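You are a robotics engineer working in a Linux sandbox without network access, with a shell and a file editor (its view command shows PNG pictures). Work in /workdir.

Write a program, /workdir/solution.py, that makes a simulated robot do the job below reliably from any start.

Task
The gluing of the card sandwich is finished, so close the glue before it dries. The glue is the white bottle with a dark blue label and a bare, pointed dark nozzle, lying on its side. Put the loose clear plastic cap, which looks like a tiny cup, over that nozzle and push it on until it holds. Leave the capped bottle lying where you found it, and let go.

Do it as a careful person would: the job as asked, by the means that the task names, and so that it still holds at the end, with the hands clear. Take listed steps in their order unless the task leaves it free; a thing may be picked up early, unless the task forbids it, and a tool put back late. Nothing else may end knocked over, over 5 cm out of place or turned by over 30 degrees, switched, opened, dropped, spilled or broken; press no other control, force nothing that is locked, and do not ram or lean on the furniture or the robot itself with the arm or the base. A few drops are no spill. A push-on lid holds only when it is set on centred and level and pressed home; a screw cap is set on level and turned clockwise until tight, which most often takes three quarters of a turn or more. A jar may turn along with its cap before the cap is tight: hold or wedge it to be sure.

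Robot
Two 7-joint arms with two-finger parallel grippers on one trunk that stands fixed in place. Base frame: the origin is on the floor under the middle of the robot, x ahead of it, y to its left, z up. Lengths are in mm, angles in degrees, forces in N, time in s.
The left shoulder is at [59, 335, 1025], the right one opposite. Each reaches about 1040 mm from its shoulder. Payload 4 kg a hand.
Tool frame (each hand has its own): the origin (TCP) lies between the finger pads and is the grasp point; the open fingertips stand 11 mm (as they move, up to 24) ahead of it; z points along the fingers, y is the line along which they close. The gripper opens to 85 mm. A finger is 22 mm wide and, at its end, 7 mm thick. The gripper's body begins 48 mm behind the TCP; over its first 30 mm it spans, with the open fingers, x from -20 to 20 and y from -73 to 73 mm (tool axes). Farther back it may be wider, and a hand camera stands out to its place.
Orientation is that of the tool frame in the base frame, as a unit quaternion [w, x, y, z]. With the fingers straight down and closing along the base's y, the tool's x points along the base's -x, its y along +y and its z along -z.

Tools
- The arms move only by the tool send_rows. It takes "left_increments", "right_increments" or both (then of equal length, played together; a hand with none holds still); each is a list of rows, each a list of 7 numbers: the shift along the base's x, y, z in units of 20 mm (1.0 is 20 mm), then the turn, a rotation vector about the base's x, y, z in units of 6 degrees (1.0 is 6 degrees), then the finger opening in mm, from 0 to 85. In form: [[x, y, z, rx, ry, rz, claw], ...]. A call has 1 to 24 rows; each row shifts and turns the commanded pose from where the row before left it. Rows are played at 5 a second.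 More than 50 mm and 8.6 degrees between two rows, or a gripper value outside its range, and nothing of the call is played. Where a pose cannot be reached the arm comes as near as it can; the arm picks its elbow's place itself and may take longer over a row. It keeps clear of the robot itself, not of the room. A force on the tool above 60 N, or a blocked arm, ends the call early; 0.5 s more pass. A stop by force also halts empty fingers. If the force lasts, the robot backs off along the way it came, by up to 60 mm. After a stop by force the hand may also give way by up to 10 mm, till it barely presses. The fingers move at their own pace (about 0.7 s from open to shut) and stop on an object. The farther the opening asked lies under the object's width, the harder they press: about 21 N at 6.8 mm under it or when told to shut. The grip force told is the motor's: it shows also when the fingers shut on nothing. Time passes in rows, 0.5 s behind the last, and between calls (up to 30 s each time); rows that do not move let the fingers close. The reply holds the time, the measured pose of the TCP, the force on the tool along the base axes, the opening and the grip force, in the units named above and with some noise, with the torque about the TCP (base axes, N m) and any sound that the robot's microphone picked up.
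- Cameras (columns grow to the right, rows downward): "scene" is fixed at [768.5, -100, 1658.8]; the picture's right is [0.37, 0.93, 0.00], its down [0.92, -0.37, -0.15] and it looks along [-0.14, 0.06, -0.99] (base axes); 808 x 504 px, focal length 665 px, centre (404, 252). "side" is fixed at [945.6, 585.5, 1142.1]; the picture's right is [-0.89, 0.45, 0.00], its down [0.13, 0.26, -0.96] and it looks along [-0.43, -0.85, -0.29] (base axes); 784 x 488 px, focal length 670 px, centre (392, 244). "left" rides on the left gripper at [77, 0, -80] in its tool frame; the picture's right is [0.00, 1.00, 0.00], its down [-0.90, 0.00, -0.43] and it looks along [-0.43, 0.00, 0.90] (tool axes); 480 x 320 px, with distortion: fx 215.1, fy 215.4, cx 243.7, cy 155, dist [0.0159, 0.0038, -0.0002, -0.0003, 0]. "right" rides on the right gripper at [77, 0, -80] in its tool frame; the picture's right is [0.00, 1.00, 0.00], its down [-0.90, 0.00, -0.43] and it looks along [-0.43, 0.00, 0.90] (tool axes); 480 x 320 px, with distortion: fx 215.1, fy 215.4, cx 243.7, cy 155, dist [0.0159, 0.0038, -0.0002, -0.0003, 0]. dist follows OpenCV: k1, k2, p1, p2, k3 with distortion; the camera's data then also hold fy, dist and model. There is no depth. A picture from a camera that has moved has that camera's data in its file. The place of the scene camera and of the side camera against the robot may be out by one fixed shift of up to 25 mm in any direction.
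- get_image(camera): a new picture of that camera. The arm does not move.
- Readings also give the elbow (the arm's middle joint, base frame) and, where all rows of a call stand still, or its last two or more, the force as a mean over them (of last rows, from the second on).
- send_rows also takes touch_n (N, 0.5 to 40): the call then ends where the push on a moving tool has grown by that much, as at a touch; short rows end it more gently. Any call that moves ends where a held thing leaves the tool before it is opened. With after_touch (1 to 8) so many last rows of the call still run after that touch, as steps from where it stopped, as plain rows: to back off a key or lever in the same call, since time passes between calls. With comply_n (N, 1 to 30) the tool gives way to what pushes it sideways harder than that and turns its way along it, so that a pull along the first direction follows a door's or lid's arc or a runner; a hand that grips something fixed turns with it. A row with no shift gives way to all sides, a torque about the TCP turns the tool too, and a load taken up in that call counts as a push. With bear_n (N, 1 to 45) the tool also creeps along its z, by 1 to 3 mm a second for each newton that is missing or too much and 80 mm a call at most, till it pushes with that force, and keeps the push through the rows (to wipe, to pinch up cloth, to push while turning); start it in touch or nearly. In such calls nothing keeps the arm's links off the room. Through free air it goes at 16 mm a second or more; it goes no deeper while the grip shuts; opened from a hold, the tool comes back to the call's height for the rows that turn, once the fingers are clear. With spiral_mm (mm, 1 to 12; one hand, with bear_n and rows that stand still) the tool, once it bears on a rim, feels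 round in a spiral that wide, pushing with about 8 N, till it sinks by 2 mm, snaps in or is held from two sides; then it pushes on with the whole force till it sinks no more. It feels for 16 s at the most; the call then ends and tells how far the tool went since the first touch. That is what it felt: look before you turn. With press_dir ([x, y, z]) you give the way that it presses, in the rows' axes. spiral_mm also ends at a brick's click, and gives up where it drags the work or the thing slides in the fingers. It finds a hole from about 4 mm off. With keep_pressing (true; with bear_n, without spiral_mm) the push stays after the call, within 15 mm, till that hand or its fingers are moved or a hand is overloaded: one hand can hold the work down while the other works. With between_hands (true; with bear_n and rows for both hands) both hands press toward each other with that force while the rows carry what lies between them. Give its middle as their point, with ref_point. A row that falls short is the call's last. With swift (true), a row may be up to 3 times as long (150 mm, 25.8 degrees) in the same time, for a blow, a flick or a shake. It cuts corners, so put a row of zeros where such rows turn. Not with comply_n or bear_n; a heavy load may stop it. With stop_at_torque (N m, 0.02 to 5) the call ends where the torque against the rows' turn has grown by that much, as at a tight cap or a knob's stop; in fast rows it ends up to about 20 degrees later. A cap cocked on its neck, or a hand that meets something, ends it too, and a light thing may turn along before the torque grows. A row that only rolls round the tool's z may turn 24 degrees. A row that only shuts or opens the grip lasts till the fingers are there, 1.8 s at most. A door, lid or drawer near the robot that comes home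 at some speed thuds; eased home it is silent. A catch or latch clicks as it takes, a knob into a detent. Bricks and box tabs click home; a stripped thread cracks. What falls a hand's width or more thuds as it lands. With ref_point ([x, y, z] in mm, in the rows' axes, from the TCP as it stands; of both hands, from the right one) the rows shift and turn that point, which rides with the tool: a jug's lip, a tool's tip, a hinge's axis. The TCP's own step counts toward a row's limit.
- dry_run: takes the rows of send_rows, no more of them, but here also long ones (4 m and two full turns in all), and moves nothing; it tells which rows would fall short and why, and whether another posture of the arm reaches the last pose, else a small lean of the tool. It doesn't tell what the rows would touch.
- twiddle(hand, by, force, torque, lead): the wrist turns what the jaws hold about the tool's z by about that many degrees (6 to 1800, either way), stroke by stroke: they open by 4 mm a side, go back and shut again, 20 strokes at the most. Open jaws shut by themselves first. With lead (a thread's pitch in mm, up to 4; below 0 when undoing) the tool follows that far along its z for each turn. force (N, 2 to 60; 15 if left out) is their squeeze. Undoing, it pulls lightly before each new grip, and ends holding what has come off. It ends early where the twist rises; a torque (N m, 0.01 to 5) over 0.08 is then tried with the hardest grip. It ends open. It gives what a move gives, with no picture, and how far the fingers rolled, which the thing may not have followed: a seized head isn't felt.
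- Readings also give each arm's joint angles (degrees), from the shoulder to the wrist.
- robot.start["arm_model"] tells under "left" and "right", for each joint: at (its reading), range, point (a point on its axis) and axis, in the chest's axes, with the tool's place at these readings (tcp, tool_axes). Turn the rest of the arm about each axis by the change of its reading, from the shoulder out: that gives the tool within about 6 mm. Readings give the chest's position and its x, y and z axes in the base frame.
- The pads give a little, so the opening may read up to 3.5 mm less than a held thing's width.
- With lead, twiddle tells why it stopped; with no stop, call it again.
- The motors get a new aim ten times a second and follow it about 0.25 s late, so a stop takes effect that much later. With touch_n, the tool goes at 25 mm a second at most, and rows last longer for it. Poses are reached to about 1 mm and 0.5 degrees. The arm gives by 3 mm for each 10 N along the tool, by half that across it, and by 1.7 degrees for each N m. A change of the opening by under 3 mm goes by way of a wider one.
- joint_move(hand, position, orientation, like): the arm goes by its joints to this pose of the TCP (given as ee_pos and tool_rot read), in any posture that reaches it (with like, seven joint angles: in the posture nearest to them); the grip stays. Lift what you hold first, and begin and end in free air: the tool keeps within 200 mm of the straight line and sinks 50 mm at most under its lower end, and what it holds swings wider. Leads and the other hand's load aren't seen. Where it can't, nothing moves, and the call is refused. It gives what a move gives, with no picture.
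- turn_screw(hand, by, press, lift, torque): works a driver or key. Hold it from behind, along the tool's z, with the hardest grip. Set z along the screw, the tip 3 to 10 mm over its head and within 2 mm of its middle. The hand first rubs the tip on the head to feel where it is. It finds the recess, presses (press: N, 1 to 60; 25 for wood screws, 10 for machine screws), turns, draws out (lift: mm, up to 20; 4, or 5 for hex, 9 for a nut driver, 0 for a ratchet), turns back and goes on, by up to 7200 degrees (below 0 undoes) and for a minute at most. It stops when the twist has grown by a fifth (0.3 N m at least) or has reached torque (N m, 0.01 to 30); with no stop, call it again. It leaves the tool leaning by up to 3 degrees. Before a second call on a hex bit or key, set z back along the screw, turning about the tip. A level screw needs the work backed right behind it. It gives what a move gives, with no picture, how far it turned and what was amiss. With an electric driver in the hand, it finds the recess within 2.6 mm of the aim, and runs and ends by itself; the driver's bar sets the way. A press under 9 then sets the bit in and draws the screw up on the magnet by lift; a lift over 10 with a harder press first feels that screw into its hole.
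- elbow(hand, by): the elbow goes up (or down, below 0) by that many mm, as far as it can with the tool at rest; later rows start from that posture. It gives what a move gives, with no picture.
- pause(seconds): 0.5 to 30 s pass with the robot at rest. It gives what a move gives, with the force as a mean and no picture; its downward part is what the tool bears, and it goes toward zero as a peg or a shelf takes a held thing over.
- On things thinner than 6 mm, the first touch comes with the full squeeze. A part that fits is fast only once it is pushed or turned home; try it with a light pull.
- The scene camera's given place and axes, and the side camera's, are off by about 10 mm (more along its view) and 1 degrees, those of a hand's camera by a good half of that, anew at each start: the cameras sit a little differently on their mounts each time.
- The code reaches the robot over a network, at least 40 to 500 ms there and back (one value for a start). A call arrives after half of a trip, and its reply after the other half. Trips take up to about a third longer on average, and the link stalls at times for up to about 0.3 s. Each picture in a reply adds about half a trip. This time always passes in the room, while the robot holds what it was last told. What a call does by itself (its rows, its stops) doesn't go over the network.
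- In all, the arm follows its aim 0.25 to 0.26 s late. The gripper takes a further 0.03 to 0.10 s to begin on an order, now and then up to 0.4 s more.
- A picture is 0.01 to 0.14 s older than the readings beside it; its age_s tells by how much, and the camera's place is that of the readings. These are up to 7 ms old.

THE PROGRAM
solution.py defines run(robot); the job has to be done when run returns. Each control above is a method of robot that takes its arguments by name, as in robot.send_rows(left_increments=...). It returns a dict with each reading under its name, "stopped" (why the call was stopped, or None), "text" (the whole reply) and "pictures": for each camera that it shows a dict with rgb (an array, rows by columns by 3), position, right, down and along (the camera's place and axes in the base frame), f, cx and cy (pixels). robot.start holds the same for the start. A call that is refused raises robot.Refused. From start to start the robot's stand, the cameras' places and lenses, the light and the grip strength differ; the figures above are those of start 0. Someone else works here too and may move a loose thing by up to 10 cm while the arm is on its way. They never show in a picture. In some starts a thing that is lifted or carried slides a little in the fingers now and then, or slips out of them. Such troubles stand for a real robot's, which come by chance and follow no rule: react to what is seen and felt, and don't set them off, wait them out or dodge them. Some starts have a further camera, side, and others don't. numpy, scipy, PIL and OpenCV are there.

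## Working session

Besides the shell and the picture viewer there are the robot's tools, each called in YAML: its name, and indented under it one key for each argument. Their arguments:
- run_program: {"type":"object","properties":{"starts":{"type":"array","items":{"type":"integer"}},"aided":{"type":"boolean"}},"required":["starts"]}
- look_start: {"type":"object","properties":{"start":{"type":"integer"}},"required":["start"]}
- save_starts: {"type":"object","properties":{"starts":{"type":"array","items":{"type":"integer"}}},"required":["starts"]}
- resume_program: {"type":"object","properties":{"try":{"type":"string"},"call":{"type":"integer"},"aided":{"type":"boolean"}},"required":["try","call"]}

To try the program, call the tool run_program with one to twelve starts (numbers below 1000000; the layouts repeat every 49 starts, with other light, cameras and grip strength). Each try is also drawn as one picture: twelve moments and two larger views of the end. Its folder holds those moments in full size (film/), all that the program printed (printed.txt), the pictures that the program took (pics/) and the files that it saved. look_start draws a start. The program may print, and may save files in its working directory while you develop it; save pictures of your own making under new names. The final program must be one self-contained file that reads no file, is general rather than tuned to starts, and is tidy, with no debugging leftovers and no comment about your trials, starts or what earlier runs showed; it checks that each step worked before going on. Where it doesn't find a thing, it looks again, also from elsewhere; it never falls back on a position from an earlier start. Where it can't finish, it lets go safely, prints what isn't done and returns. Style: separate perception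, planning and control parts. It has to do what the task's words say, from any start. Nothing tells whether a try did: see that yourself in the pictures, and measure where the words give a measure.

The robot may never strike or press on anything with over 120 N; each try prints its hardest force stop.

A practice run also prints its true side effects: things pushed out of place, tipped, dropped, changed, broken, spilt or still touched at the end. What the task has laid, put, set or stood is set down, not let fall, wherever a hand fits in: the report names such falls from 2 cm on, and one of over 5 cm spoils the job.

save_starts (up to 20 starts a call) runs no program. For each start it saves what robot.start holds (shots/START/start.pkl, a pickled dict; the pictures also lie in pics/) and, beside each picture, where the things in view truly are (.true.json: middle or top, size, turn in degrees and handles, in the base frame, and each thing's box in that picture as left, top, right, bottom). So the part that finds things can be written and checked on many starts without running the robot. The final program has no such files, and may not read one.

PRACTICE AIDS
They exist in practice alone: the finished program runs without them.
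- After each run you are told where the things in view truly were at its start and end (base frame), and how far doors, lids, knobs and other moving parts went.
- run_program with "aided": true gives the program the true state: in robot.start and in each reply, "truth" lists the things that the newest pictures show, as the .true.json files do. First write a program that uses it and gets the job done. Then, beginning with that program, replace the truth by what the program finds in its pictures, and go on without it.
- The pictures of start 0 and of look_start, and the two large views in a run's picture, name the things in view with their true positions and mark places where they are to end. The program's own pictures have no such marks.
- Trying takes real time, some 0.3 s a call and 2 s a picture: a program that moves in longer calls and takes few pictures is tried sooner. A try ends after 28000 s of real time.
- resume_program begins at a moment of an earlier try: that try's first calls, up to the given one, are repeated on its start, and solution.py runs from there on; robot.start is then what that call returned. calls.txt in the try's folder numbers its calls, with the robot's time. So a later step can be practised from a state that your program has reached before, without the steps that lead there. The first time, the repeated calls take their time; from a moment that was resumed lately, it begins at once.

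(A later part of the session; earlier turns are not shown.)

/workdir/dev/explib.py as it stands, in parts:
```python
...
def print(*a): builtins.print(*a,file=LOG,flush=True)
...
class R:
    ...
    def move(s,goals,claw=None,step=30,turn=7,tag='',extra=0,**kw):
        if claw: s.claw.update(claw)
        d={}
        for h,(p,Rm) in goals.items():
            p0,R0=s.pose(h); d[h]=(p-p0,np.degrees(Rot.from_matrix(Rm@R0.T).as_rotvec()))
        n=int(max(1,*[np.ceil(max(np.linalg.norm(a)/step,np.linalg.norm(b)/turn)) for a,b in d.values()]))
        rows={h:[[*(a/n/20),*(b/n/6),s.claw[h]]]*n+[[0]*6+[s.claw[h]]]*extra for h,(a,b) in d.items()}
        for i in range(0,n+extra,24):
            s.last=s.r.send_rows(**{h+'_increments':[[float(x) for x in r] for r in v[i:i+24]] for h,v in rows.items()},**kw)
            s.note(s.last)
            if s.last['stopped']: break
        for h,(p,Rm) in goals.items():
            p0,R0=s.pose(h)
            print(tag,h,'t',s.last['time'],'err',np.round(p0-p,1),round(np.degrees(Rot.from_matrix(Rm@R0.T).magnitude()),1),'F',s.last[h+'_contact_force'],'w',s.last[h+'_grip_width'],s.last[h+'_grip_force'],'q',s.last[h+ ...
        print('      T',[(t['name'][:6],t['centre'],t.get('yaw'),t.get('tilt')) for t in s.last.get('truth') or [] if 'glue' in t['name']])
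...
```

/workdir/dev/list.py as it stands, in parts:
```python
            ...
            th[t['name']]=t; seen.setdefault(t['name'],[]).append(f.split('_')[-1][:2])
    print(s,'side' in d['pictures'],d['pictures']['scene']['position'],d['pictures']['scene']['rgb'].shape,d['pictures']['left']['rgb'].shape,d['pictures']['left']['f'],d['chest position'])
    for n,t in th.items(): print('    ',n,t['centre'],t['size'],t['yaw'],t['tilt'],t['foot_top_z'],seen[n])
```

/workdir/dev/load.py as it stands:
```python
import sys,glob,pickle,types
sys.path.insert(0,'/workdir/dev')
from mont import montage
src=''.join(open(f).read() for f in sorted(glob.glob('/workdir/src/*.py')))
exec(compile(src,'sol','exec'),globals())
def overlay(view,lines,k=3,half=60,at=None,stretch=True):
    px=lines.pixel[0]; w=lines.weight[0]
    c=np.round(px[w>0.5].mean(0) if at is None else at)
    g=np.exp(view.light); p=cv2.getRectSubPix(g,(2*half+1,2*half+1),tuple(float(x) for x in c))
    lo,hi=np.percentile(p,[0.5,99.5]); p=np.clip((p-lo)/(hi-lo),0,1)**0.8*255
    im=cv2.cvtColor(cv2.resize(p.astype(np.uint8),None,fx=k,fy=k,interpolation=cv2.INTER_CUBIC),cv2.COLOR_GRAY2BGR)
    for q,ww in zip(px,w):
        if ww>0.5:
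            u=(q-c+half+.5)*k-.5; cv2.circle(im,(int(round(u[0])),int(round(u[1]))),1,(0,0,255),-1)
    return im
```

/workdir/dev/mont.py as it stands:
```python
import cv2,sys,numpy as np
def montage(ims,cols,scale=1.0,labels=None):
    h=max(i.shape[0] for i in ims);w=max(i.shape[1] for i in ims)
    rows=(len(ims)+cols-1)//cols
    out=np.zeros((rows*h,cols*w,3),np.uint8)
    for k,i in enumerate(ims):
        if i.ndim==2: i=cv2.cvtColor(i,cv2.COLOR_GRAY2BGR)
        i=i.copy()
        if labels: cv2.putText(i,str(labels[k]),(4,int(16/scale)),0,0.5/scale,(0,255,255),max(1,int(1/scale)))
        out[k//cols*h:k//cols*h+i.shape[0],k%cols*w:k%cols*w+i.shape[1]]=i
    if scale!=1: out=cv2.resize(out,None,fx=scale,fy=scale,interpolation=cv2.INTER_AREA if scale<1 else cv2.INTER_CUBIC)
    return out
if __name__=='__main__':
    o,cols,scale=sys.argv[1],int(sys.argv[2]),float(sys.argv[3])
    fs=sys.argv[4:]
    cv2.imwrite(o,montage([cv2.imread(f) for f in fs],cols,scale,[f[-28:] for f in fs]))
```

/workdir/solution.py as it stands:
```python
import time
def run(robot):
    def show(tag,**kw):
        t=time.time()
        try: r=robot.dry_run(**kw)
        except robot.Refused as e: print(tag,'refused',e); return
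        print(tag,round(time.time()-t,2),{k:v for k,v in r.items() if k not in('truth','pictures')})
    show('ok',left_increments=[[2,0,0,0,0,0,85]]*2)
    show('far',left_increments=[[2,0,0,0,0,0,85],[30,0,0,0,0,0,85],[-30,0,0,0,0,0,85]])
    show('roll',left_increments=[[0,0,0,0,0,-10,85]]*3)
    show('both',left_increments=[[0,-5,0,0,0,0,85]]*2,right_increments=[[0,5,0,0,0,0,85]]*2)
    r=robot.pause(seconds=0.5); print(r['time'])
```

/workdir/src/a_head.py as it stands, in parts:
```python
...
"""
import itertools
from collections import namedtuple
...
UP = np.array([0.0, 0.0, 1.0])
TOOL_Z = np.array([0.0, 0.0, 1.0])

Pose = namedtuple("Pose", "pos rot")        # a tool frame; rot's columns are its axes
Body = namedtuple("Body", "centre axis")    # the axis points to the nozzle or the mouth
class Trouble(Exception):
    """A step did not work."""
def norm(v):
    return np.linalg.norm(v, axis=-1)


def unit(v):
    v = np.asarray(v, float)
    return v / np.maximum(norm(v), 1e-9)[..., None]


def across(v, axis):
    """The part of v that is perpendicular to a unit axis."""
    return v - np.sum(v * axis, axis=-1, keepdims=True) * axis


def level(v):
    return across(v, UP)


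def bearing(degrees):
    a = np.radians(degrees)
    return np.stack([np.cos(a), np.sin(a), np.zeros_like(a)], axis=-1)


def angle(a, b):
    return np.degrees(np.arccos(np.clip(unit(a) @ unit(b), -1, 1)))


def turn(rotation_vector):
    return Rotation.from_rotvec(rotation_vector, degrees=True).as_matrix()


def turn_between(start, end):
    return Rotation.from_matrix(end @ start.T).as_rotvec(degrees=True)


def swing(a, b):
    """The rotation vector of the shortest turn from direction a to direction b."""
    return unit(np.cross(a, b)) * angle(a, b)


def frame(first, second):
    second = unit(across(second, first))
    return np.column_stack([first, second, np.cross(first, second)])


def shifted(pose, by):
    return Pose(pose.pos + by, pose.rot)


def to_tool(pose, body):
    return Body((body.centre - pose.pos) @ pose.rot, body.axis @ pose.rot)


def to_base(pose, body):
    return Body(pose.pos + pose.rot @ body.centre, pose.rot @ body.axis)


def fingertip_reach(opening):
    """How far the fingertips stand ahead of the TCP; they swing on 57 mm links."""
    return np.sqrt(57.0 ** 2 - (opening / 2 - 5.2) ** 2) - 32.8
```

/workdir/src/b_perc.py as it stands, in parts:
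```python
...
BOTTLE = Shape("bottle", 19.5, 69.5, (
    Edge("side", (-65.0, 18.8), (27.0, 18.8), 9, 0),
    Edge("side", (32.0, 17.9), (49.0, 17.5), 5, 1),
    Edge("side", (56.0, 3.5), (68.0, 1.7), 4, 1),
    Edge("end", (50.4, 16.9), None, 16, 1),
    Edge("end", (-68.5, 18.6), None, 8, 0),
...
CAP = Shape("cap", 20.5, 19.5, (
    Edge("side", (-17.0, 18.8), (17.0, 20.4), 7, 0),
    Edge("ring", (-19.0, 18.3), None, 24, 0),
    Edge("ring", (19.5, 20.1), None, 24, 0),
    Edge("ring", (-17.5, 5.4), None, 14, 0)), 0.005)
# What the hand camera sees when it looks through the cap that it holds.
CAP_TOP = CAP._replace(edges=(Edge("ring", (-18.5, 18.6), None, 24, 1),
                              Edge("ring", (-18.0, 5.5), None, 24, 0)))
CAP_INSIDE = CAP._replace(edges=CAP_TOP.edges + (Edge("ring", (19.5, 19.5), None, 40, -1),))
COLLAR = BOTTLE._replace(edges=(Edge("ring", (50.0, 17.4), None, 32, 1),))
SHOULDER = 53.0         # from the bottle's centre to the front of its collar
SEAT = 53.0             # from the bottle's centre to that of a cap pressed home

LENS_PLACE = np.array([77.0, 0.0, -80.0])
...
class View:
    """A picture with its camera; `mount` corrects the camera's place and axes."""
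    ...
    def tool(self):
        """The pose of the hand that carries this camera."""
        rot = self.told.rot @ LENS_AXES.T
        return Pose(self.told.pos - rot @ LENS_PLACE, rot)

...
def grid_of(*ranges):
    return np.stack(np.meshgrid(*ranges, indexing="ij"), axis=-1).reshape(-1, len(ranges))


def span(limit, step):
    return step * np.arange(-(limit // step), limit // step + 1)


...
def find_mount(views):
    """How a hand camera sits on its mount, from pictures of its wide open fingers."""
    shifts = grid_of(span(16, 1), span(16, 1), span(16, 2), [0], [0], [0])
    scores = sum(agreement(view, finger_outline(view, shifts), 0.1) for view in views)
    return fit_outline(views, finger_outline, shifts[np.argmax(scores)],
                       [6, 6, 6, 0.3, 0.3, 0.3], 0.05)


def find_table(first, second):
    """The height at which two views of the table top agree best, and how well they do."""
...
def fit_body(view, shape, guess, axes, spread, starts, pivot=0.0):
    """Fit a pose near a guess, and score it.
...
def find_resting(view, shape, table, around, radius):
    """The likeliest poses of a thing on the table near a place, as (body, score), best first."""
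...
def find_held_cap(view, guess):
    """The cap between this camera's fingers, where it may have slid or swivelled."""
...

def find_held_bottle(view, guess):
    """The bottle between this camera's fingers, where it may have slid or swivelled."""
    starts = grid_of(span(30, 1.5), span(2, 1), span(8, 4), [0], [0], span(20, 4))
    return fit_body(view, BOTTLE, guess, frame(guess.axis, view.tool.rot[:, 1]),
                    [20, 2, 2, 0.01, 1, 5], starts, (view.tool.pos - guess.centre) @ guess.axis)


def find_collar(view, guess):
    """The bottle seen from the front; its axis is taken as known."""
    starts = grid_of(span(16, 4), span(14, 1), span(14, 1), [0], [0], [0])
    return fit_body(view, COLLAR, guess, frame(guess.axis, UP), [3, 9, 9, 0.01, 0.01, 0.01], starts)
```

```bash
cd /workdir && cat > src/c_plan.py <<'EOF'


# =============================================================================
# Planning: where a hand should be, and its way there
# =============================================================================

# A hold is a Body in the tool frame. Plans come as lists, the least costly first.
Grasp = namedtuple("Grasp", "cost pose hold opening goal")
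Meeting = namedtuple("Meeting", "cost bottle_pose cap_pose")

HELD_WIDTH = 40.0
BALANCE = 17.0          # the bottle balances so far behind its centre
STAND_OFF = 45.0        # between the cap's mouth and the collar, before they are joined
OVER_TABLE = 9.0        # the room left under a hand and its load ...
OVER_THINGS = 42.0      # ... and where something lies there
ROLLS = np.arange(0.0, 360, 5)
NO_BALLS = np.zeros((0, 4))


def cheapest(plans, count):
    return sorted((plan for plan in plans if np.isfinite(plan[0])), key=lambda p: p[0])[:count]


def hand_balls(opening):
    """Balls (x, y, z, radius) that fill a hand and its camera, in the tool frame."""
    gap, tip = opening / 2, fingertip_reach(opening)
    paired = np.array([[11, gap + 7, tip, 0], [-11, gap + 7, tip, 0], [0, gap + 4, tip - 11, 9],
                       [0, gap + 15, tip - 45, 18], [0, gap + 22, -70, 22], [51, 25, -154, 30]])
    single = [[0, 0, -90, 40], [0, 0, -125, 42], [0, 0, -170, 46], [0, 0, -230, 48],
              [0, 0, -310, 60], [81, 0, -100, 19], [-42, 0, -102, 29]]
    return np.vstack([paired, paired * [1, -1, 1, 1], single])


def body_balls(shape, body):
    places = np.linspace(-1, 1, 6)[:, None] * (shape.half_length - 16)
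    return np.c_[body.centre + places * body.axis, np.full(6, shape.radius + 1)]


def placed(poses, balls):
    """The centres of tool-frame balls at a pose, or at each of an array of poses."""
    return poses.pos[..., None, :] + balls[:, :3] @ np.swapaxes(poses.rot, -1, -2)


def lowest(poses, balls):
    return np.min(placed(poses, balls)[..., 2] - balls[:, 3], axis=-1)


def room(poses, balls, others):
    """The least gap between tool-frame balls and others that stand in the base frame."""
    gaps = norm(placed(poses, balls)[..., None, :] - others[:, :3]) - others[:, 3]
    return np.min(gaps - balls[:, 3:], axis=(-1, -2), initial=99.0)


def shortfall(value, wanted, least):
    """A cost that grows from 0 at the wanted value to 1 at the least, and is endless below."""
    return np.where(value < least, np.inf, (np.maximum(wanted - value, 0) / (wanted - least)) ** 2)


class Arm:
    """A rough model of an arm, good enough to rank poses by how well they suit it."""

    def __init__(self, start, side):
        model = start["arm_model"][side]
        shoulder, elbow, wrist = np.array(model["point"])[[1, 3, 5]]
        self.shoulder = start["chest position"] + shoulder @ np.array(start["chest axes"])
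        self.upper, self.fore = norm(elbow - shoulder), norm(wrist - elbow)
        self.hand = norm(model["tcp"] - wrist)
        self.aside = np.array([0.0, np.sign(self.shoulder[1]), 0.0])

    def outward(self, place):
        return unit(level(place - self.shoulder))

    def strain(self, poses):
        fingers = poses.rot[..., 2]
        to_wrist = poses.pos - self.hand * fingers - self.shoulder
        stretch, ahead = norm(to_wrist), unit(to_wrist)
        straight = np.clip((stretch ** 2 + self.fore ** 2 - self.upper ** 2)
                           / (2 * stretch * self.fore), 0.5, 1)[..., None]
        forearm = straight * ahead - np.sqrt(1 - straight ** 2) * unit(across(UP, ahead))
        back = unit(across(UP, forearm))
        neutral = 2 * across(back, unit(forearm + fingers)) - back
        return (6 * shortfall(self.upper + self.fore - stretch, 90, 3)
                + (angle(forearm, fingers) / 75) ** 4
                + (angle(neutral, poses.rot[..., 0]) / 135) ** 4)

    def placings(self, hold, body, table, opening=HELD_WIDTH, obstacles=NO_BALLS):
        """The costs and poses, one for each roll about its axis, that hold a thing at a place."""
        sideways = np.cross(UP, body.axis) if abs(body.axis[2]) < 0.9 else self.aside
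        rots = (turn(ROLLS[:, None] * body.axis) @ frame(body.axis, sideways)
                @ frame(hold.axis, TOOL_Y).T)
        poses = Pose(body.centre - rots @ hold.centre, rots)
        balls = np.vstack([hand_balls(width) for width in {opening, HELD_WIDTH}])
        return (self.strain(poses) + 3 * shortfall(lowest(poses, balls) - table, 7, 0.5)
                + 3 * shortfall(room(poses, balls, obstacles), 12, 0)), poses

    def placing(self, *where, **how):
        costs, poses = self.placings(*where, **how)
        best = np.argmin(costs)
        return costs[best], Pose(poses.pos[best], poses.rot[best])


def bottle_holds():
    """(cost, hold) pairs: at the balance point, and best with the camera over the base."""
    for lean, depth, flip in itertools.product(span(45, 7.5), (14, 17), (0, 1)):
        axis = turn((90 + lean) * (2 * flip - 1) * TOOL_Y) @ TOOL_Z
        yield (((lean - 7) / 30) ** 2 + (depth - 14) / 3 + 2 * flip,
               Body(depth * TOOL_Z + BALANCE * axis, axis))


def cap_holds():
    """(cost, hold) pairs in which the camera looks through the cap from behind."""
    for lean, depth in itertools.product(range(30, 56, 5), (8, 12)):
        axis = turn(-lean * TOOL_Y) @ TOOL_Z
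        yield ((lean - 40) / 10) ** 2 + (depth - 8) / 8, Body(depth * TOOL_Z + 2 * axis, axis)


def plan_grasps(arm, holds, body, goals, table, obstacles):
    """Ways to take a thing so that it can be set down at one of the (cost, body) goals."""
    grasps = []
    for hold_cost, hold in holds:
        takes = [(arm.placing(hold, body, table, opening, obstacles), opening)
                 for opening in (64, 56, 48)]
        takes = [(cost + ((64 - wide) / 14) ** 2, pose, wide) for (cost, pose), wide in takes]
        for cost, pose, opening in cheapest(takes, 1):
            ends = [(extra + arm.placing(hold, goal, table)[0] / 2, goal) for extra, goal in goals]
            grasps += [Grasp(hold_cost + cost + end_cost, pose, hold, opening, goal)
                       for end_cost, goal in cheapest(ends, 1)]
    return cheapest(grasps, 10)


def cap_rests(arm, place):
    """(cost, body) pairs of the cap at rest: best mouth down, else with the mouth outward."""
    handy = arm.outward(place) - 1.5 * UP
    return [(angle(axis, handy) / 5, Body(place, axis))
            for axis in np.vstack([-UP, bearing(np.arange(0.0, 360, 15))])]


def plan_turnovers(arm, cap, place, table, obstacles):
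    """Ways to take a cap that lies awkwardly, so as to set it down better at a place."""
    holds = [(0.0, Body(13 * TOOL_Z, turn(lean * TOOL_Y) @ TOOL_Z)) for lean in range(0, 360, 15)]
    return plan_grasps(arm, holds, cap, cap_rests(arm, place), table, obstacles)


def fit_for_joining(hold):
    """Whether the camera still looks through the cap, and the mouth is clear of the pads."""
    mouth = hold.centre + CAP.half_length * hold.axis
    pad_corner = np.array([-11.0, 0.0, fingertip_reach(HELD_WIDTH)])
    return (norm(across(LENS_PLACE - mouth, hold.axis)) < 42
            and -4 < (mouth - pad_corner) @ hold.axis < 22)


def cap_before(bottle, gap):
    """The cap in line with the bottle, with its mouth that far from the collar."""
    return Body(bottle.centre + (SHOULDER + gap + CAP.half_length) * bottle.axis, -bottle.axis)


def plan_meetings(bottle_arm, bottle_hold, cap_arm, cap_hold, ends, table):
    """Ways for both hands to meet, low over the stretch of table between two free places."""
    hand, meetings, crowding = hand_balls(HELD_WIDTH), [], None
    offsets = np.add.outer(np.arange(len(ROLLS)), np.arange(len(ROLLS))) % len(ROLLS)
    facing = unit(cap_arm.shoulder - bottle_arm.shoulder)
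    for heading, share, nearer in itertools.product(span(60, 10), (0.25, 0.45), (0, 40, 80)):
        place = level(ends[0] + share * (ends[1] - ends[0])) + [-nearer, 0, table + 42]
        bottle = Body(place, unit(turn(heading * UP) @ facing + 0.14 * UP))
        holding, held = bottle_arm.placings(bottle_hold, bottle, table + OVER_TABLE)
        pressing, pressed = cap_arm.placings(cap_hold, cap_before(bottle, -SEAT_DEPTH),
                                             table + OVER_TABLE, opening=56)
        waiting, waited = cap_arm.placings(cap_hold, cap_before(bottle, STAND_OFF), table)
        if crowding is None:        # it depends only on the roll of one hand against the other
            other = np.c_[placed(held, hand)[0], hand[:, 3]]
            crowding = 3 * shortfall(room(pressed, hand_balls(56), other), 25, 5)[offsets]
        costs = holding[:, None] + np.maximum(pressing, waiting) + crowding
        i, j = np.unravel_index(np.argmin(costs), costs.shape)
        meetings.append(Meeting(costs[i, j] + (nearer / 35) ** 2 + (heading / 40) ** 2,
                                Pose(held.pos[i], held.rot[i]), Pose(waited.pos[j], waited.rot[j])))
    return cheapest(meetings, 12)


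def plan_inspections(arm, hold, waiting, table):
    """Poses behind the cap's waiting place from which bare table shows through it."""
    centre = level(waiting.centre - 80 * waiting.axis) + (table + 52) * UP
    axes = [unit(turn(swerve * UP) @ level(waiting.axis) - dip * UP)
            for swerve, dip in ((0, 0.6), (30, 0.5), (-25, 0.5), (60, 0.6))]
    placings = [arm.placing(hold, Body(centre, axis), table + OVER_TABLE) for axis in axes]
    return [pose for cost, pose in placings if np.isfinite(cost)]


def looking_pose(place, heading, lean):
    """The fingers leaning from the vertical toward a heading, with the camera on top."""
    fingers = unit(np.tan(np.radians(lean)) * heading - UP)
    return Pose(place, frame(fingers, heading)[:, [1, 2, 0]])


def plan_lookouts(arm):
    """Poses high over the table from which a hand camera overlooks the work."""
    return [looking_pose([ahead, 0, arm.shoulder[2] - under] + out * arm.aside, bearing(0.0), lean)
            for ahead, out, under, lean in ((640, 160, 40, 55), (760, 140, 70, 42),
                                            (740, 330, 70, 42), (860, 180, 50, 50))]


def plan_close_looks(arm, place):
    outward = arm.outward(place)
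    return [looking_pose(place + 95 * UP - back * outward, outward, lean)
            for back, lean in ((35, 36), (60, 46), (110, 58))]


def hover(pose, rise=48.0):
    """A pose drawn back along its fingers till it is that much higher."""
    back = -pose.rot[:, 2] if pose.rot[2, 2] < -0.4 else UP
    return shifted(pose, back * rise / back[2])


def carried(pose, body, goal):
    """The pose that takes a held thing from one place to another with the least turn."""
    rot = turn(swing(body.axis, goal.axis))
    return Pose(goal.centre + rot @ (pose.pos - body.centre), rot @ pose.rot)


def plan_routes(start, end, balls, table, things):
    """Routes of poses that clear the table and things on it, rolling the wrist either way."""
    tilt = swing(start.rot[:, 2], end.rot[:, 2])
    short = turn_between(turn(tilt) @ start.rot, end.rot) @ end.rot[:, 2]
    for roll in [short] + [short - 360 * np.sign(short)] * int(abs(short) > 20):
        count = np.ceil(max((norm(tilt) + abs(roll)) / 21, norm(end.pos - start.pos) / 60))
        route = []
        for share in np.linspace(0, 1, int(np.clip(count, 1, 20)) + 1):
            pose = Pose(start.pos + share * (end.pos - start.pos),
                        turn(share * tilt) @ start.rot @ turn(share * roll * TOOL_Z))
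            crowded = any(norm(level(pose.pos - thing)) < 200 for thing in things)
            floor = table + (OVER_THINGS if crowded else OVER_TABLE)
            route.append(shifted(pose, max(floor - lowest(pose, balls), 0) * UP))
        yield route + [end]
EOF
cat > src/d_ctrl.py <<'EOF'


# =============================================================================
# Control: one hand's moves, grip and camera
# =============================================================================

WIDE_OPEN = 85.0
TRAVEL, CARRY, APPROACH, CREEP = 35.0, 15.0, 4.0, 1.6       # mm a row
TURN_A_ROW = 7.2
GENTLE = (4.0, 6.8)     # a grip that carries the open bottle and squeezes no glue out


class Link:
    """The robot and its newest readings."""

    def __init__(self, robot):
        self.robot, self.readings = robot, robot.start

    def call(self, tool, **arguments):
        try:
            reply = getattr(self.robot, tool)(**arguments)
        except self.robot.Refused as refusal:
            raise Trouble(f"{tool} was refused: {refusal}") from refusal
        if "left_ee_pos" in reply:
            self.readings = reply
        return reply

    def picture(self, camera):
        return self.call("get_image", camera=camera)["pictures"][camera]


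class Hand:
    def __init__(self, link, side):
        self.link, self.side = link, side
        self.arm = Arm(link.robot.start, side)
        self.opening = WIDE_OPEN
        self.mount, self.finger_views = np.zeros(6), []

    def reading(self, name):
        return np.array(self.link.readings[f"{self.side}_{name}"], float)

    @property
    def pose(self):
        quaternion = np.roll(self.reading("tool_rot"), -1)
        return Pose(self.reading("ee_pos"), Rotation.from_quat(quaternion).as_matrix())

    @property
    def loaded(self):
        """Whether the fingers press on something as wide as the bottle or the cap."""
        return self.reading("grip_force") > 1.5 and 34 < self.reading("grip_width") < 45

    def look(self):
        """A view from the hand's camera; the first few also show how it is mounted."""
        picture = self.link.picture(self.side)
        if self.opening == WIDE_OPEN and len(self.finger_views) < 4:
            self.finger_views.append(View(picture))
            self.mount = find_mount(self.finger_views)
        return View(picture, self.mount, min(self.reading("grip_width"), WIDE_OPEN))

    def _rows(self, route, stride=np.inf, turn_a_row=np.inf):
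        rows = []
        for start, end in zip([self.pose] + route, route):
            shift, twist = end.pos - start.pos, turn_between(start.rot, end.rot)
            if norm(shift) + norm(twist) > 0.01:
                count = int(max(norm(shift) / stride, norm(twist) / turn_a_row)) + 1
                rows += [np.r_[shift / 20 / count, twist / 6 / count, self.opening]] * count
        return rows + [np.r_[np.zeros(6), self.opening]]

    def _send(self, tool, rows, **options):
        return self.link.call(tool, **{f"{self.side}_increments": np.array(rows).tolist()},
                              **options)

    def can_follow(self, route):
        return "fall short" not in self._send("dry_run", self._rows(route))["text"]

    def follow(self, route, stride, **options):
        """Play a route of poses. Returns why it ended early, or None."""
        rows = self._rows(route, stride, TURN_A_ROW)
        for first in range(0, len(rows), 24):
            reply = self._send("send_rows", rows[first:first + 24], **options)
            if reply["stopped"]:
                return reply["stopped"]
            if "out of reach" in reply["text"]:
                raise Trouble(f"the {self.side} hand fell short")
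        return None

    def move(self, route, stride, **options):
        """Play a route along which nothing should be met."""
        stop = self.follow(route, stride, **options)
        if stop:
            raise Trouble(f"the {self.side} hand was stopped: {stop}")

    def shift(self, by, stride=APPROACH):
        self.move([shifted(self.pose, by)], stride)

    def feel(self, way, force):
        """Creep along a way till the push has grown by that force; tells whether it did."""
        return self.follow([shifted(self.pose, way)], CREEP, touch_n=force) is not None

    def set_opening(self, opening):
        self.opening = float(opening)
        self._send("send_rows", self._rows([]) * 3)

    def grip_gently(self, width):
        """Close on a thing of that width till the grip force is a gentle one."""
        opening = width - 1.7
        for _ in range(6):
            self.set_opening(opening)
            force = self.reading("grip_force")
            if GENTLE[0] <= force <= GENTLE[1]:
                return
            opening += np.clip((force - np.mean(GENTLE)) / 6, -0.5, 0.8)
EOF
cat > src/e_task.py <<'EOF'


# =============================================================================
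# The job
# =============================================================================

ATTEMPTS = 14
GLIMPSED, SEEN, SEEN_SHARPLY = 0.35, 0.45, 0.68     # outline scores
CAP_GRIP = 32.0                                     # the opening asked round the cap
ENTRY_GAP = 7.0                                     # where the cap is centred on the collar


class Item:
    """The bottle or the cap, and what is known of it."""

    def __init__(self, shape):
        self.shape, self.name = shape, shape.name
        self.hand = None        # the hand that deals with it
        self.place = None       # the Body where it was last known to be
        self.hold = None        # the Body in that hand's frame, while it is held
        self.home = None        # the Body where it lay when it was first taken


class Job:
    def __init__(self, robot):
        self.link = Link(robot)
        self.hands = [Hand(self.link, "left"), Hand(self.link, "right")]
        self.items = self.cap, self.bottle = Item(CAP), Item(BOTTLE)
        self.table = -np.inf
        self.overviews = []
        self.capped = self.returned = False

    def do(self):
        """Work through the steps; after a trouble, go on from what is then in hand."""
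        for _ in range(ATTEMPTS):
            try:
                self.check_grips()
                if not self.cap.hand:
                    self.survey()
                if not self.capped:
                    self.fetch_cap()
                    self.fetch_bottle()
                    self.join()
                self.put_back()
                return
            except Trouble as trouble:
                print(f"Trouble: {trouble}.")

    # ---- moving about -------------------------------------------------------

    def check_grips(self):
        for item in self.items:
            if item.hold:
                item.place = to_base(item.hand.pose, item.hold)
                if not item.hand.loaded:
                    item.hold = None
                    raise Trouble(f"the {item.name} is not between the fingers")

    def lying(self):
        """The things that rest on the table on their own."""
        loose = [self.bottle] if self.capped else self.items
        return [item for item in loose if item.place and not item.hold]

    def route(self, hand, pose, then=()):
        """A route to a pose that the arm can follow, and go on from as given; or None."""
        load = [body_balls(i.shape, i.hold) for i in self.items if i.hold and i.hand is hand]
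        routes = plan_routes(hand.pose, pose, np.vstack([hand_balls(hand.opening)] + load),
                             self.table, [item.place.centre for item in self.lying()])
        return next((route for route in routes if hand.can_follow([*route, *then])), None)

    def travel(self, hand, route):
        hand.move(route, CARRY if hand.loaded else TRAVEL)
        self.check_grips()

    def go(self, hand, poses):
        """Go to the first of some poses that can be reached; tells whether one could."""
        route = next(filter(None, (self.route(hand, pose) for pose in poses)), None)
        if route:
            self.travel(hand, route)
        return bool(route)

    def make_room(self, hand, place):
        """Move the other hand to its own side of a place where this one is to work."""
        other, = (each for each in self.hands if each is not hand)
        lacking = 230 - (other.pose.pos - place) @ other.arm.aside
        if lacking > 10:
            self.go(other, [shifted(other.pose, share * (lacking + 30) * other.arm.aside)
                            for share in (1, 0.7, 0.4)])

    # ---- finding things -----------------------------------------------------

    def survey(self):
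        """Measure the table's height, find both things, and give each to a hand."""
        for poses in zip(*(plan_lookouts(hand.arm) for hand in self.hands)):
            for hand, pose in zip(self.hands, poses):
                self.make_room(hand, pose.pos)
                self.go(hand, [pose])
            self.overviews = [hand.look() for hand in self.hands]
            height, match = find_table(*self.overviews)
            if match > 0.25:
                break
        else:
            raise Trouble("the table top was not made out")
        self.table = height
        self.search(self.bottle)
        self.search(self.cap)
        cap_is_left = self.cap.place.centre[1] > self.bottle.place.centre[1]
        self.cap.hand, self.bottle.hand = self.hands if cap_is_left else self.hands[::-1]
        self.overviews = []

    def far_views(self, hands):
        yield from self.overviews
        for poses in zip(*(plan_lookouts(hand.arm) for hand in hands)):
            for hand, pose in zip(hands, poses):
                self.make_room(hand, pose.pos)
                if self.go(hand, [pose]):
                    yield hand.look()
        yield View(self.link.picture("scene"))

    def likely_places(self, item, hands):
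        if item.place:
            yield level(item.place.centre) + (self.table + item.shape.radius) * UP
        for view in self.far_views(hands):
            for body, score in find_resting(view, item.shape, self.table, *WORK_AREA)[:4]:
                if score > GLIMPSED:
                    yield body.centre

    def search(self, item):
        """Look at one likely place after another from close by, till the thing is seen."""
        hands, tried = [item.hand] if item.hand else self.hands, []
        for hand in hands:
            if hand.opening < WIDE_OPEN:
                self.draw_back(hand)
        for place in self.likely_places(item, hands):
            if all(norm(place - other) > 50 for other in tried):
                tried.append(place)
                hand = min(hands, key=lambda each: norm(place - each.arm.shoulder))
                self.make_room(hand, place)
                if self.go(hand, plan_close_looks(hand.arm, place)) and self.sight(item, hand, place):
                    return
        raise Trouble(f"the {item.name} was not found")

    def sight(self, item, hand, near):
        """Update a thing's place from a new picture; tells whether it was seen."""
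        found = find_resting(hand.look(), item.shape, self.table, near, 130)
        seen = bool(found) and found[0][1] > SEEN
        if seen:
            item.place = found[0][0]
        return seen

    # ---- taking and setting down --------------------------------------------

    def reach_over(self, item, plan):
        """Hover over a thing till it is seen to lie still there; returns the grasp to make."""
        hand = item.hand
        for _ in range(7):
            expected = item.place
            others = [body_balls(i.shape, i.place) for i in self.lying() if i is not item]
            self.make_room(hand, expected.centre)
            for grasp in plan(expected, np.vstack([NO_BALLS] + others)):
                route = self.route(hand, hover(grasp.pose), then=[grasp.pose])
                if route:
                    break
            else:
                raise Trouble(f"the {item.name} cannot be reached")
            self.travel(hand, route)
            if not self.sight(item, hand, expected.centre):
                self.search(item)
            elif agree(expected, item.place, 5, 5):
                return grasp._replace(pose=carried(grasp.pose, expected, item.place))
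        raise Trouble(f"the {item.name} does not lie still")

    def take(self, item, plan):
        """Grip a thing where it rests; `plan` gives the grasps for its place and obstacles."""
        hand = item.hand
        if item.home or hand.opening < WIDE_OPEN:
            self.search(item)
        grasp = self.reach_over(item, plan)
        hand.set_opening(grasp.opening)
        hand.follow([hover(grasp.pose, 35), grasp.pose], APPROACH, touch_n=4)
        if norm(hand.pose.pos - grasp.pose.pos) > 5:
            raise Trouble(f"the fingers met something on their way to the {item.name}")
        if item is self.bottle:
            hand.grip_gently(2 * BOTTLE.radius)
        else:
            hand.set_opening(CAP_GRIP)
        if not hand.loaded:
            raise Trouble(f"the fingers missed the {item.name}")
        item.hold, item.home = grasp.hold, item.home or item.place
        return grasp

    def draw_back(self, hand):
        """Open the fingers, at first only as far as the table allows, and draw them back."""
        hand.set_opening(max(hand.opening, 50))
        hand.follow([hover(hand.pose, 60)], CARRY)
        hand.set_opening(WIDE_OPEN)

    def set_down(self, item, goals):
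        """Lower a held thing onto the table at one of the (cost, body) goals, and let go."""
        hand = item.hand
        placings = [(extra, *hand.arm.placing(item.hold, goal, self.table - 3))
                    for extra, goal in goals]
        ranked = cheapest([(extra + cost, pose) for extra, cost, pose in placings], 6)
        if not self.go(hand, [shifted(pose, 12 * UP) for _, pose in ranked]):
            raise Trouble(f"the {item.name} cannot be set down as it is held")
        if not hand.feel(-24 * UP, 2):
            raise Trouble(f"no table was felt under the {item.name}")
        hand.shift(UP)
        item.place, item.hold = to_base(hand.pose, item.hold), None
        self.draw_back(hand)

    def fetch_cap(self):
        """Take the cap from behind; one that lies awkwardly is first turned over."""
        cap, arm = self.cap, self.cap.hand.arm

        def plan(body, obstacles):
            table = body.centre[2] - CAP.half_length
            yield from plan_grasps(arm, cap_holds(), body, [(0, body)], table, obstacles)
            yield from plan_turnovers(arm, body, (cap.home or body).centre, table, obstacles)

        for _ in range(4):
            if cap.hold and fit_for_joining(cap.hold):
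                return
            if cap.hold:
                self.set_down(cap, cap_rests(arm, cap.home.centre))
            self.take(cap, plan)
        raise Trouble("the cap was not turned the right way")

    def fetch_bottle(self):
        bottle = self.bottle

        def plan(body, obstacles):
            return plan_grasps(bottle.hand.arm, bottle_holds(), body, [(0, bottle.home or body)],
                               body.centre[2] - BOTTLE.radius, obstacles)

        if not bottle.hold:
            self.take(bottle, plan)

    def measure_bottle(self):
        """See how the bottle now sits between the fingers."""
        bottle = self.bottle
        view = bottle.hand.look()
        body, score = find_held_bottle(view, to_base(view.tool, bottle.hold))
        if score > 0.2:
            bottle.place, bottle.hold = body, to_tool(view.tool, body)

    # ---- joining ------------------------------------------------------------

    def meetings(self):
        bottle, cap = self.bottle, self.cap
        meetings = plan_meetings(bottle.hand.arm, bottle.hold, cap.hand.arm, cap.hold,
                                 (bottle.home.centre, cap.home.centre), self.table)
        if not meetings:
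            self.set_down(bottle, [(0, bottle.home)])
            raise Trouble("the hands cannot meet as they hold the things")
        return meetings

    def inspect_cap(self, waiting):
        """Measure the cap between the fingers against the bare table."""
        cap, measures = self.cap, []
        for pose in plan_inspections(cap.hand.arm, cap.hold, waiting, self.table):
            if self.go(cap.hand, [pose]):
                view = cap.hand.look()
                body, score = find_held_cap(view, to_base(view.tool, cap.hold))
                measures.append((-score, to_tool(view.tool, body)))
                if score > SEEN_SHARPLY:
                    break
        clear = [hold for cost, hold in cheapest(measures, 1) if -cost > SEEN]
        cap.hold = clear[0] if clear else cap.hold
        if not (clear and fit_for_joining(cap.hold)):
            self.set_down(cap, cap_rests(cap.hand.arm, cap.home.centre))
            raise Trouble("the cap sat badly between the fingers")

    def bring_together(self):
        """Hold the bottle out, and the cap in line with it a little way off."""
        bottle, cap = self.bottle, self.cap
        for meeting in self.meetings():
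            if self.route(cap.hand, meeting.cap_pose) and self.route(bottle.hand, meeting.bottle_pose):
                break
        else:
            raise Trouble("the hands cannot reach a place to meet")
        waiting = to_base(meeting.cap_pose, cap.hold)
        self.inspect_cap(waiting)
        presented = to_base(meeting.bottle_pose, bottle.hold)
        pose = meeting.bottle_pose
        for _ in range(3):
            if not self.go(bottle.hand, [pose]):
                raise Trouble("the bottle cannot be held out")
            self.measure_bottle()
            if agree(bottle.place, presented, 12, 5):
                break
            pose = carried(bottle.hand.pose, bottle.place, presented)
        pose = carried(meeting.cap_pose, to_base(meeting.cap_pose, cap.hold),
                       cap_before(bottle.place, STAND_OFF))
        if not self.go(cap.hand, [pose]):
            raise Trouble("the cap cannot be brought before the nozzle")

    def centre_cap(self):
        """Bring the mouth just before the collar by sight; returns the gap between them."""
        bottle, cap = self.bottle, self.cap
        for tolerance in (0.5, 0.5, 0.5, 0.6, 0.8, 1.0, 1.3):
            view = cap.hand.look()
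            held = to_base(view.tool, cap.hold)
            if not cap_stayed(view, held):
                raise Trouble("the cap has slid between the fingers")
            bottle.place, score = find_collar(view, bottle.place)
            if score < GLIMPSED:
                raise Trouble("the collar was not seen through the cap")
            goal = cap_before(bottle.place, ENTRY_GAP)
            miss = held.centre - goal.centre + CAP.half_length * (held.axis - goal.axis)
            if norm(across(miss, goal.axis)) < tolerance and abs(miss @ goal.axis) < 3:
                return ENTRY_GAP - miss @ goal.axis
            cap.hand.move([carried(cap.hand.pose, held, goal)], APPROACH, touch_n=3)
        raise Trouble("the cap was not centred on the collar")

    def slide_on(self, gap):
        """Slide the cap over the collar till it rests on its seat."""
        hand, inward = self.cap.hand, -self.bottle.place.axis
        start = hand.pose.pos
        touched = hand.feel((gap + SEAT_DEPTH + 6) * inward, 2.5) or hand.feel(10 * inward, 2.5)
        self.check_grips()
        if not touched:
            raise Trouble("the cap did not come to its seat")
        if (hand.pose.pos - start) @ inward - gap < SEAT_DEPTH / 2:
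            raise Trouble("the cap's rim caught on the collar")

    def press_home(self):
        """Press till the cap snaps, and try it with a light pull."""
        hand, inward = self.cap.hand, -self.bottle.place.axis
        for force in (12, 17, 22):
            start = hand.pose.pos
            hand.feel(1.6 * force * inward, force)
            snapped = "snap" in self.link.readings["text"]
            self.ease_off(inward)
            holds = hand.feel(-9 * inward, 2.5 if snapped else 4)
            self.check_grips()
            if holds:
                self.ease_off(inward)
                return
            hand.feel(12 * inward, 2.5)
        raise Trouble("the cap does not hold")

    def ease_off(self, axis):
        """Move the cap's hand along the axis till the hands neither push nor pull."""
        hand = self.cap.hand
        for _ in range(3):
            force = hand.reading("contact_force") @ axis
            if abs(force) > 1.2:
                hand.shift(GIVE * force * axis)

    def join(self):
        bottle, cap = self.bottle, self.cap
        self.bring_together()
        waiting, gentle = cap.hand.pose, bottle.hand.opening
        try:
            self.slide_on(self.centre_cap())
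            bottle.hand.set_opening(gentle - 3.3)   # firmer only now that the nozzle is covered
            self.press_home()
            self.capped, cap.hold = True, None
            cap.hand.set_opening(56)
        finally:
            if bottle.hand.opening < gentle and not self.capped:
                bottle.hand.set_opening(gentle)
            out = (waiting.pos - cap.hand.pose.pos) @ bottle.place.axis
            cap.hand.shift(max(out, 0) * bottle.place.axis)
        self.draw_back(cap.hand)

    # ---- finishing ----------------------------------------------------------

    def put_back(self):
        """Lay the capped bottle where it was found, and see that it lies there."""
        bottle = self.bottle
        self.fetch_bottle()
        self.measure_bottle()
        self.make_room(bottle.hand, bottle.hand.pose.pos)
        self.set_down(bottle, [(0, bottle.home)])
        self.search(bottle)
        self.returned = agree(bottle.place, bottle.home, 25, 15)
        if not self.returned:
            raise Trouble("the bottle did not stay in its place")

    def withdraw(self):
        """Set down whatever is still held, and take the hands clear."""
        for item in self.items:
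            if item.hold:
                with contextlib.suppress(Trouble):
                    self.set_down(item, [(0, item.home)])
        for hand in self.hands:
            with contextlib.suppress(Trouble):
                if hand.loaded:
                    hand.feel(-70 * UP, 2)
                if hand.opening < WIDE_OPEN:
                    self.draw_back(hand)
                self.go(hand, [shifted(hand.pose, [-60, 0, 100]), shifted(hand.pose, 60 * UP)])


def run(robot):
    job = Job(robot)
    job.do()
    job.withdraw()
    if not job.capped:
        print("Not done: the cap is not on the glue bottle.")
    elif not job.returned:
        print("Not done: the capped bottle was not seen lying where it was found.")
    else:
        print("Done: the glue is closed and lies where it was found.")
EOF
python - <<'EOF'
s=open('/workdir/src/a_head.py').read()
s=s.replace('import itertools','import contextlib\nimport itertools')
s=s.replace('TOOL_Z = np.array([0.0, 0.0, 1.0])','TOOL_Y, TOOL_Z = np.eye(3)[1:]')
s=s.replace('np.clip(unit(a) @ unit(b), -1, 1)','np.clip(np.sum(unit(a) * unit(b), axis=-1), -1, 1)')
s=s.replace('''def fingertip_reach''','''def agree(first, second, distance, degrees):
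    return (norm(first.centre - second.centre) < distance
            and angle(first.axis, second.axis) < degrees)


def fingertip_reach''')
open('/workdir/src/a_head.py','w').write(s)
s=open('/workdir/src/b_perc.py').read()
s=s.replace("SEAT = 53.0             # from the bottle's centre to that of a cap pressed home","SEAT_DEPTH = 19.5       # how far the mouth of a cap pressed home has passed that front")
s=s.replace('(-18.5, 18.6), None, 24, 1','(-18.5, 18.3), None, 24, 1').replace('(-18.0, 5.5), None, 24, 0','(-18.0, 5.6), None, 24, 0').replace('(19.5, 19.5), None, 40','(19.5, 19.4), None, 40').replace('(50.0, 17.4), None, 32','(50.0, 17.5), None, 32')
s=s.replace('''def find_held_bottle''','''def cap_stayed(view, cap):
    """Whether the top of a held cap still shows where it was measured."""
    axes = frame(cap.axis, view.tool.rot[:, 1])
    shifts = grid_of(span(12, 4), span(1, 1), span(6, 0.6), [0], [0], [0])
    top, score = fit_body(view, CAP_TOP, cap, axes, [9, 2, 9, 0.01, 0.01, 0.01], shifts)
    sight = unit(cap.centre - CAP.half_length * cap.axis - view.eye)
    moved = top.centre - cap.centre
    return score > 0.3 and norm(across(moved, sight)) < 1.0 and abs(moved @ sight) < 6


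def find_held_bottle''')
open('/workdir/src/b_perc.py','w').write(s)
s=open('/workdir/src/e_task.py').read()
s=s.replace("ENTRY_GAP = 7.0 ","WORK_AREA = np.array([550.0, 0.0, 0.0]), 520.0       # the middle and radius of what is searched\nGIVE = 1.2                                          # of both arms together, in mm for each N\nENTRY_GAP = 7.0 ")
open('/workdir/src/e_task.py','w').write(s)
EOF
cat > dev/wrap.py <<'EOF'


# ---- development logging ----
import pickle as _pk, time as _time, sys as _sys
np.set_printoptions(precision=1, suppress=True, linewidth=200)
_LOG = open('log.txt', 'w'); _REC = []; _TRUTH = {}; _N = [0]; _PICS = {}
def _log(*a): print(*a, file=_LOG, flush=True)
def _f(v): return '(' + ' '.join(f'{x:.1f}' for x in v) + ')'
def _b(b): return _f(b.centre) + f' h{np.degrees(np.arctan2(b.axis[1], b.axis[0])):.0f} p{np.degrees(np.arcsin(np.clip(b.axis[2], -1, 1))):.0f}'
def _t(n):
    t = _TRUTH.get(n)
    return f"{_f(t['centre'])} y{t.get('yaw')} t{t.get('tilt')} #{t['n']}" if t else ''
def _where():
    f = _sys._getframe(); names = []
    while f:
        if isinstance(f.f_locals.get('self'), Job) and f.f_code.co_name not in ('do', 'go', 'travel', 'route', '<genexpr>'): names.append(f.f_code.co_name)
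        f = f.f_back
    return '>'.join(names[::-1][-2:])
_call = Link.call
def _logged(self, tool, **kw):
    _N[0] += 1
    r = _call(self, tool, **kw)
    for t in r.get('truth') or []:
        if tool == 'get_image' and t['name'] in ('glue bottle', 'clear glue cap'): _TRUTH[t['name'].split()[-1]] = dict(t, n=_N[0])
    if tool == 'send_rows':
        h = 'left' if 'left_increments' in kw else 'right'; o = 'right' if h == 'left' else 'left'
        _log(f"{_N[0]} t{r['time']:.0f} {_where()} {h[0].upper()} n{len(kw[h + '_increments'])} {_f(r[h + '_ee_pos'])} F{_f(r[h + '_contact_force'])} ask{kw[h + '_increments'][-1][6]:.1f} w{r[h + '_grip_width']} g{r[h + '_grip_force']} og{r[o + '_grip_force']} j{[int(x) for x in r[h + '_joint angles'][3:]]}", kw.get('touch_n', ''), r['stopped'] or '', r.get('heard', ''), 'SHORT' if 'out of reach' in r['text'] else '')
    elif tool == 'dry_run':
        if 'short' in r['text']: _log(_N[0], _where(), 'dry', r['text'][:150])
    elif tool == 'get_image':
        p = r['pictures'][kw['camera']]; p['n'] = _N[0]; _PICS[_N[0]] = p
    return r
Link.call = _logged
_vinit = View.__init__
def _vi(self, picture, mount=np.zeros(6), opening=None):
    _vinit(self, picture, mount, opening); self.src = (picture.get('n'), mount, opening)
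View.__init__ = _vi
def _hook(name, show):
    fn = globals()[name]
    def g(*a, **k):
        t = _time.process_time(); r = fn(*a, **k); t = _time.process_time() - t
        if isinstance(a[0], View) and name != 'find_table':
            _REC.append(dict(fn=name, src=a[0].src, where=_where(), args=[x.name if isinstance(x, Shape) else tuple(x) if isinstance(x, tuple) else x for x in a[1:]], truth=dict(_TRUTH)))
        _log(f'  {_N[0]} {name} {t:.1f}s', show(r, *a))
        return r
    globals()[name] = g
_hook('find_mount', lambda r, *a: _f(r))
_hook('find_table', lambda r, *a: f'{r[0]:.1f} {r[1]:.2f}')
_hook('find_resting', lambda r, v, s, *a: s.name + ' ' + (f'{_b(r[0][0])} {r[0][1]:.2f} next ' + ' '.join(f'{x[1]:.2f}' for x in [y for y in r if not agree(y[0], r[0][0], 8, 20)][:2]) if r else 'none') + ' T' + _t(s.name))
_hook('find_held_cap', lambda r, v, g: f'{_b(r[0])} {r[1]:.2f} slid{_f((r[0].centre - g.centre) @ frame(g.axis, v.tool.rot[:, 1]))} {angle(r[0].axis, g.axis):.1f} T' + _t('cap'))
_hook('find_held_bottle', lambda r, v, g: f'{_b(r[0])} {r[1]:.2f} slid{_f((r[0].centre - g.centre) @ frame(g.axis, v.tool.rot[:, 1]))} {angle(r[0].axis, g.axis):.1f} T' + _t('bottle'))
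_hook('find_collar', lambda r, v, g: f'{_b(r[0])} {r[1]:.2f} moved{_f((r[0].centre - g.centre) @ frame(g.axis, UP))} T' + _t('bottle') + ' C' + _t('cap'))
_hook('cap_stayed', lambda r, *a: r)
_hook('plan_grasps', lambda r, *a: ' | '.join(f'{g.cost:.1f} o{g.opening} z{_f(g.pose.rot[:, 2])} ' + _b(g.hold) for g in r[:1]))
_hook('plan_meetings', lambda r, ba, bh, *a: ' | '.join(f'{m.cost:.1f} {_b(to_base(m.bottle_pose, bh))} zb{_f(m.bottle_pose.rot[:, 2])} zc{_f(m.cap_pose.rot[:, 2])}' for m in r[:1]))
_tinit = Trouble.__init__
Trouble.__init__ = lambda self, m: (_tinit(self, m), _log('!!', _where(), m))[0]
_run = run
def run(robot):
    try: _run(robot)
    finally: _pk.dump(dict(rec=_REC, pics=_PICS), open('rec.pkl', 'wb'))
EOF
cat > dev/mk.sh <<'EOF'
cd /workdir
if [ "$1" = final ]; then cat src/*.py > solution.py; else cat src/*.py dev/wrap.py $@ > solution.py; fi
python -m py_compile solution.py && rm -rf __pycache__ && wc -l solution.py
EOF
sh dev/mk.sh; cat > dev/t_plan.py <<'EOF'
from load import *
import time
np.set_printoptions(precision=2,suppress=True,linewidth=170)
st=pickle.load(open('shots/0/start.pkl','rb'))
L,R=Arm(st,'left'),Arm(st,'right')
for x,y,h in [(741,-213,245),(841,-113,245),(941,-213,245),(941,-213,275),(900,-113,190),(641,-113,330),(800,-13,0)]:
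    b=Body(np.array([x,y,779.5]),bearing(float(h))); c=Body(np.array([x+29,min(y,-113)+313,779.5]),-UP)
    t=time.time()
    gb=plan_grasps(R,bottle_holds(),b,[(0,b)],760,NO_BALLS); gc=plan_grasps(L,cap_holds(),c,[(0,c)],760,NO_BALLS)
    print(x,y,h)
    for g in gb[:1]+gc[:1]: print('  ',round(g.cost,1),g.opening,g.pose.rot[:,2],g.hold,round(lowest(g.pose,hand_balls(g.opening))-760,1))
    if gb and gc:
        for m in plan_meetings(R,gb[0].hold,L,gc[0].hold,(b.centre,c.centre),760)[:1]: print('   M',round(m.cost,1),to_base(m.bottle_pose,gb[0].hold),m.bottle_pose.rot[:,2],m.cap_pose.rot[:,2],round(time.time()-t,1))
EOF
python dev/t_plan.py; df -h /workdir | tail -1
```

```text
1263 solution.py
741 -213 245
   0.4 64 [ 0.19  0.2  -0.96] Body(centre=array([-16.42,   0.  ,   9.6 ]), axis=array([-0.97,  0.  , -0.26])) 9.9
   0.5 64 [ 0.6  -0.22 -0.77] Body(centre=array([-1.29,  0.  , 13.53]), axis=array([-0.64,  0.  ,  0.77])) 10.2
   M 1.0 Body(centre=array([ 748.25, -134.75,  802.  ]), axis=array([-0.17,  0.98,  0.14])) [ 0.35 -0.07 -0.93] [ 0.61 -0.61 -0.52] 0.2
841 -113 245
   3.8 64 [ 0.38  0.49 -0.78] Body(centre=array([-13.49,   0.  ,   6.65]), axis=array([-0.79,  0.  , -0.61])) 5.7
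   0.5 64 [ 0.63 -0.11 -0.77] Body(centre=array([-1.29,  0.  , 13.53]), axis=array([-0.64,  0.  ,  0.77])) 10.2
   M 8.1 Body(centre=array([848.25, -34.75, 802.  ]), axis=array([-0.86,  0.5 ,  0.14])) [ 0.79  0.29 -0.54] [ 0.35 -0.81 -0.47] 0.2
941 -213 245
   4.2 64 [ 0.79 -0.21 -0.57] Body(centre=array([-1.64,  0.  , 13.15]), axis=array([-0.82,  0.  ,  0.57])) 9.3
941 -213 275
   15.9 48 [ 0.5   0.04 -0.87] Body(centre=array([-17.,   0.,  17.]), axis=array([-1.,  0.,  0.])) 0.5
   4.2 64 [ 0.79 -0.21 -0.57] Body(centre=array([-1.64,  0.  , 13.15]), axis=array([-0.82,  0.  ,  0.57])) 9.3
   M 3.7 Body(centre=array([ 908.25, -134.75,  802.  ]), axis=array([-0.17,  0.98,  0.14])) [ 0.61  0.22 -0.76] [ 0.79 -0.38 -0.49] 0.2
900 -113 190
   2.0 64 [ 0.7   0.12 -0.71] Body(centre=array([-12.02,   0.  ,   1.98]), axis=array([-0.71,  0.  , -0.71])) 9.2
   0.9 64 [ 0.7  -0.12 -0.71] Body(centre=array([-1.41,  0.  , 13.41]), axis=array([-0.71,  0.  ,  0.71])) 9.8
641 -113 330
   1.5 64 [ 0.09  0.15 -0.98] Body(centre=array([-17.,   0.,  14.]), axis=array([-1.,  0.,  0.])) 9.3
   0.5 64 [ 0.63 -0.11 -0.77] Body(centre=array([-1.29,  0.  , 13.53]), axis=array([-0.64,  0.  ,  0.77])) 10.2
   M 0.8 Body(centre=array([648.25, -34.75, 802.  ]), axis=array([-0.17,  0.98,  0.14])) [ 0.39  0.2  -0.9 ] [ 0.57 -0.61 -0.56] 0.2
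800 -13 0
   3.6 64 [ 0.5  -0.   -0.87] Body(centre=array([14.72,  0.  , 22.5 ]), axis=array([0.87, 0.  , 0.5 ])) 11.0
   0.5 64 [ 0.63 -0.11 -0.77] Body(centre=array([-1.29,  0.  , 13.53]), axis=array([-0.64,  0.  ,  0.77])) 10.2
   M 0.4 Body(centre=array([807.25,  40.25, 802.  ]), axis=array([0.  , 0.99, 0.14])) [ 0.37  0.6  -0.71] [ 0.45 -0.7  -0.56] 0.2
/dev/vda        252G  1.8G   80G   3% /
```

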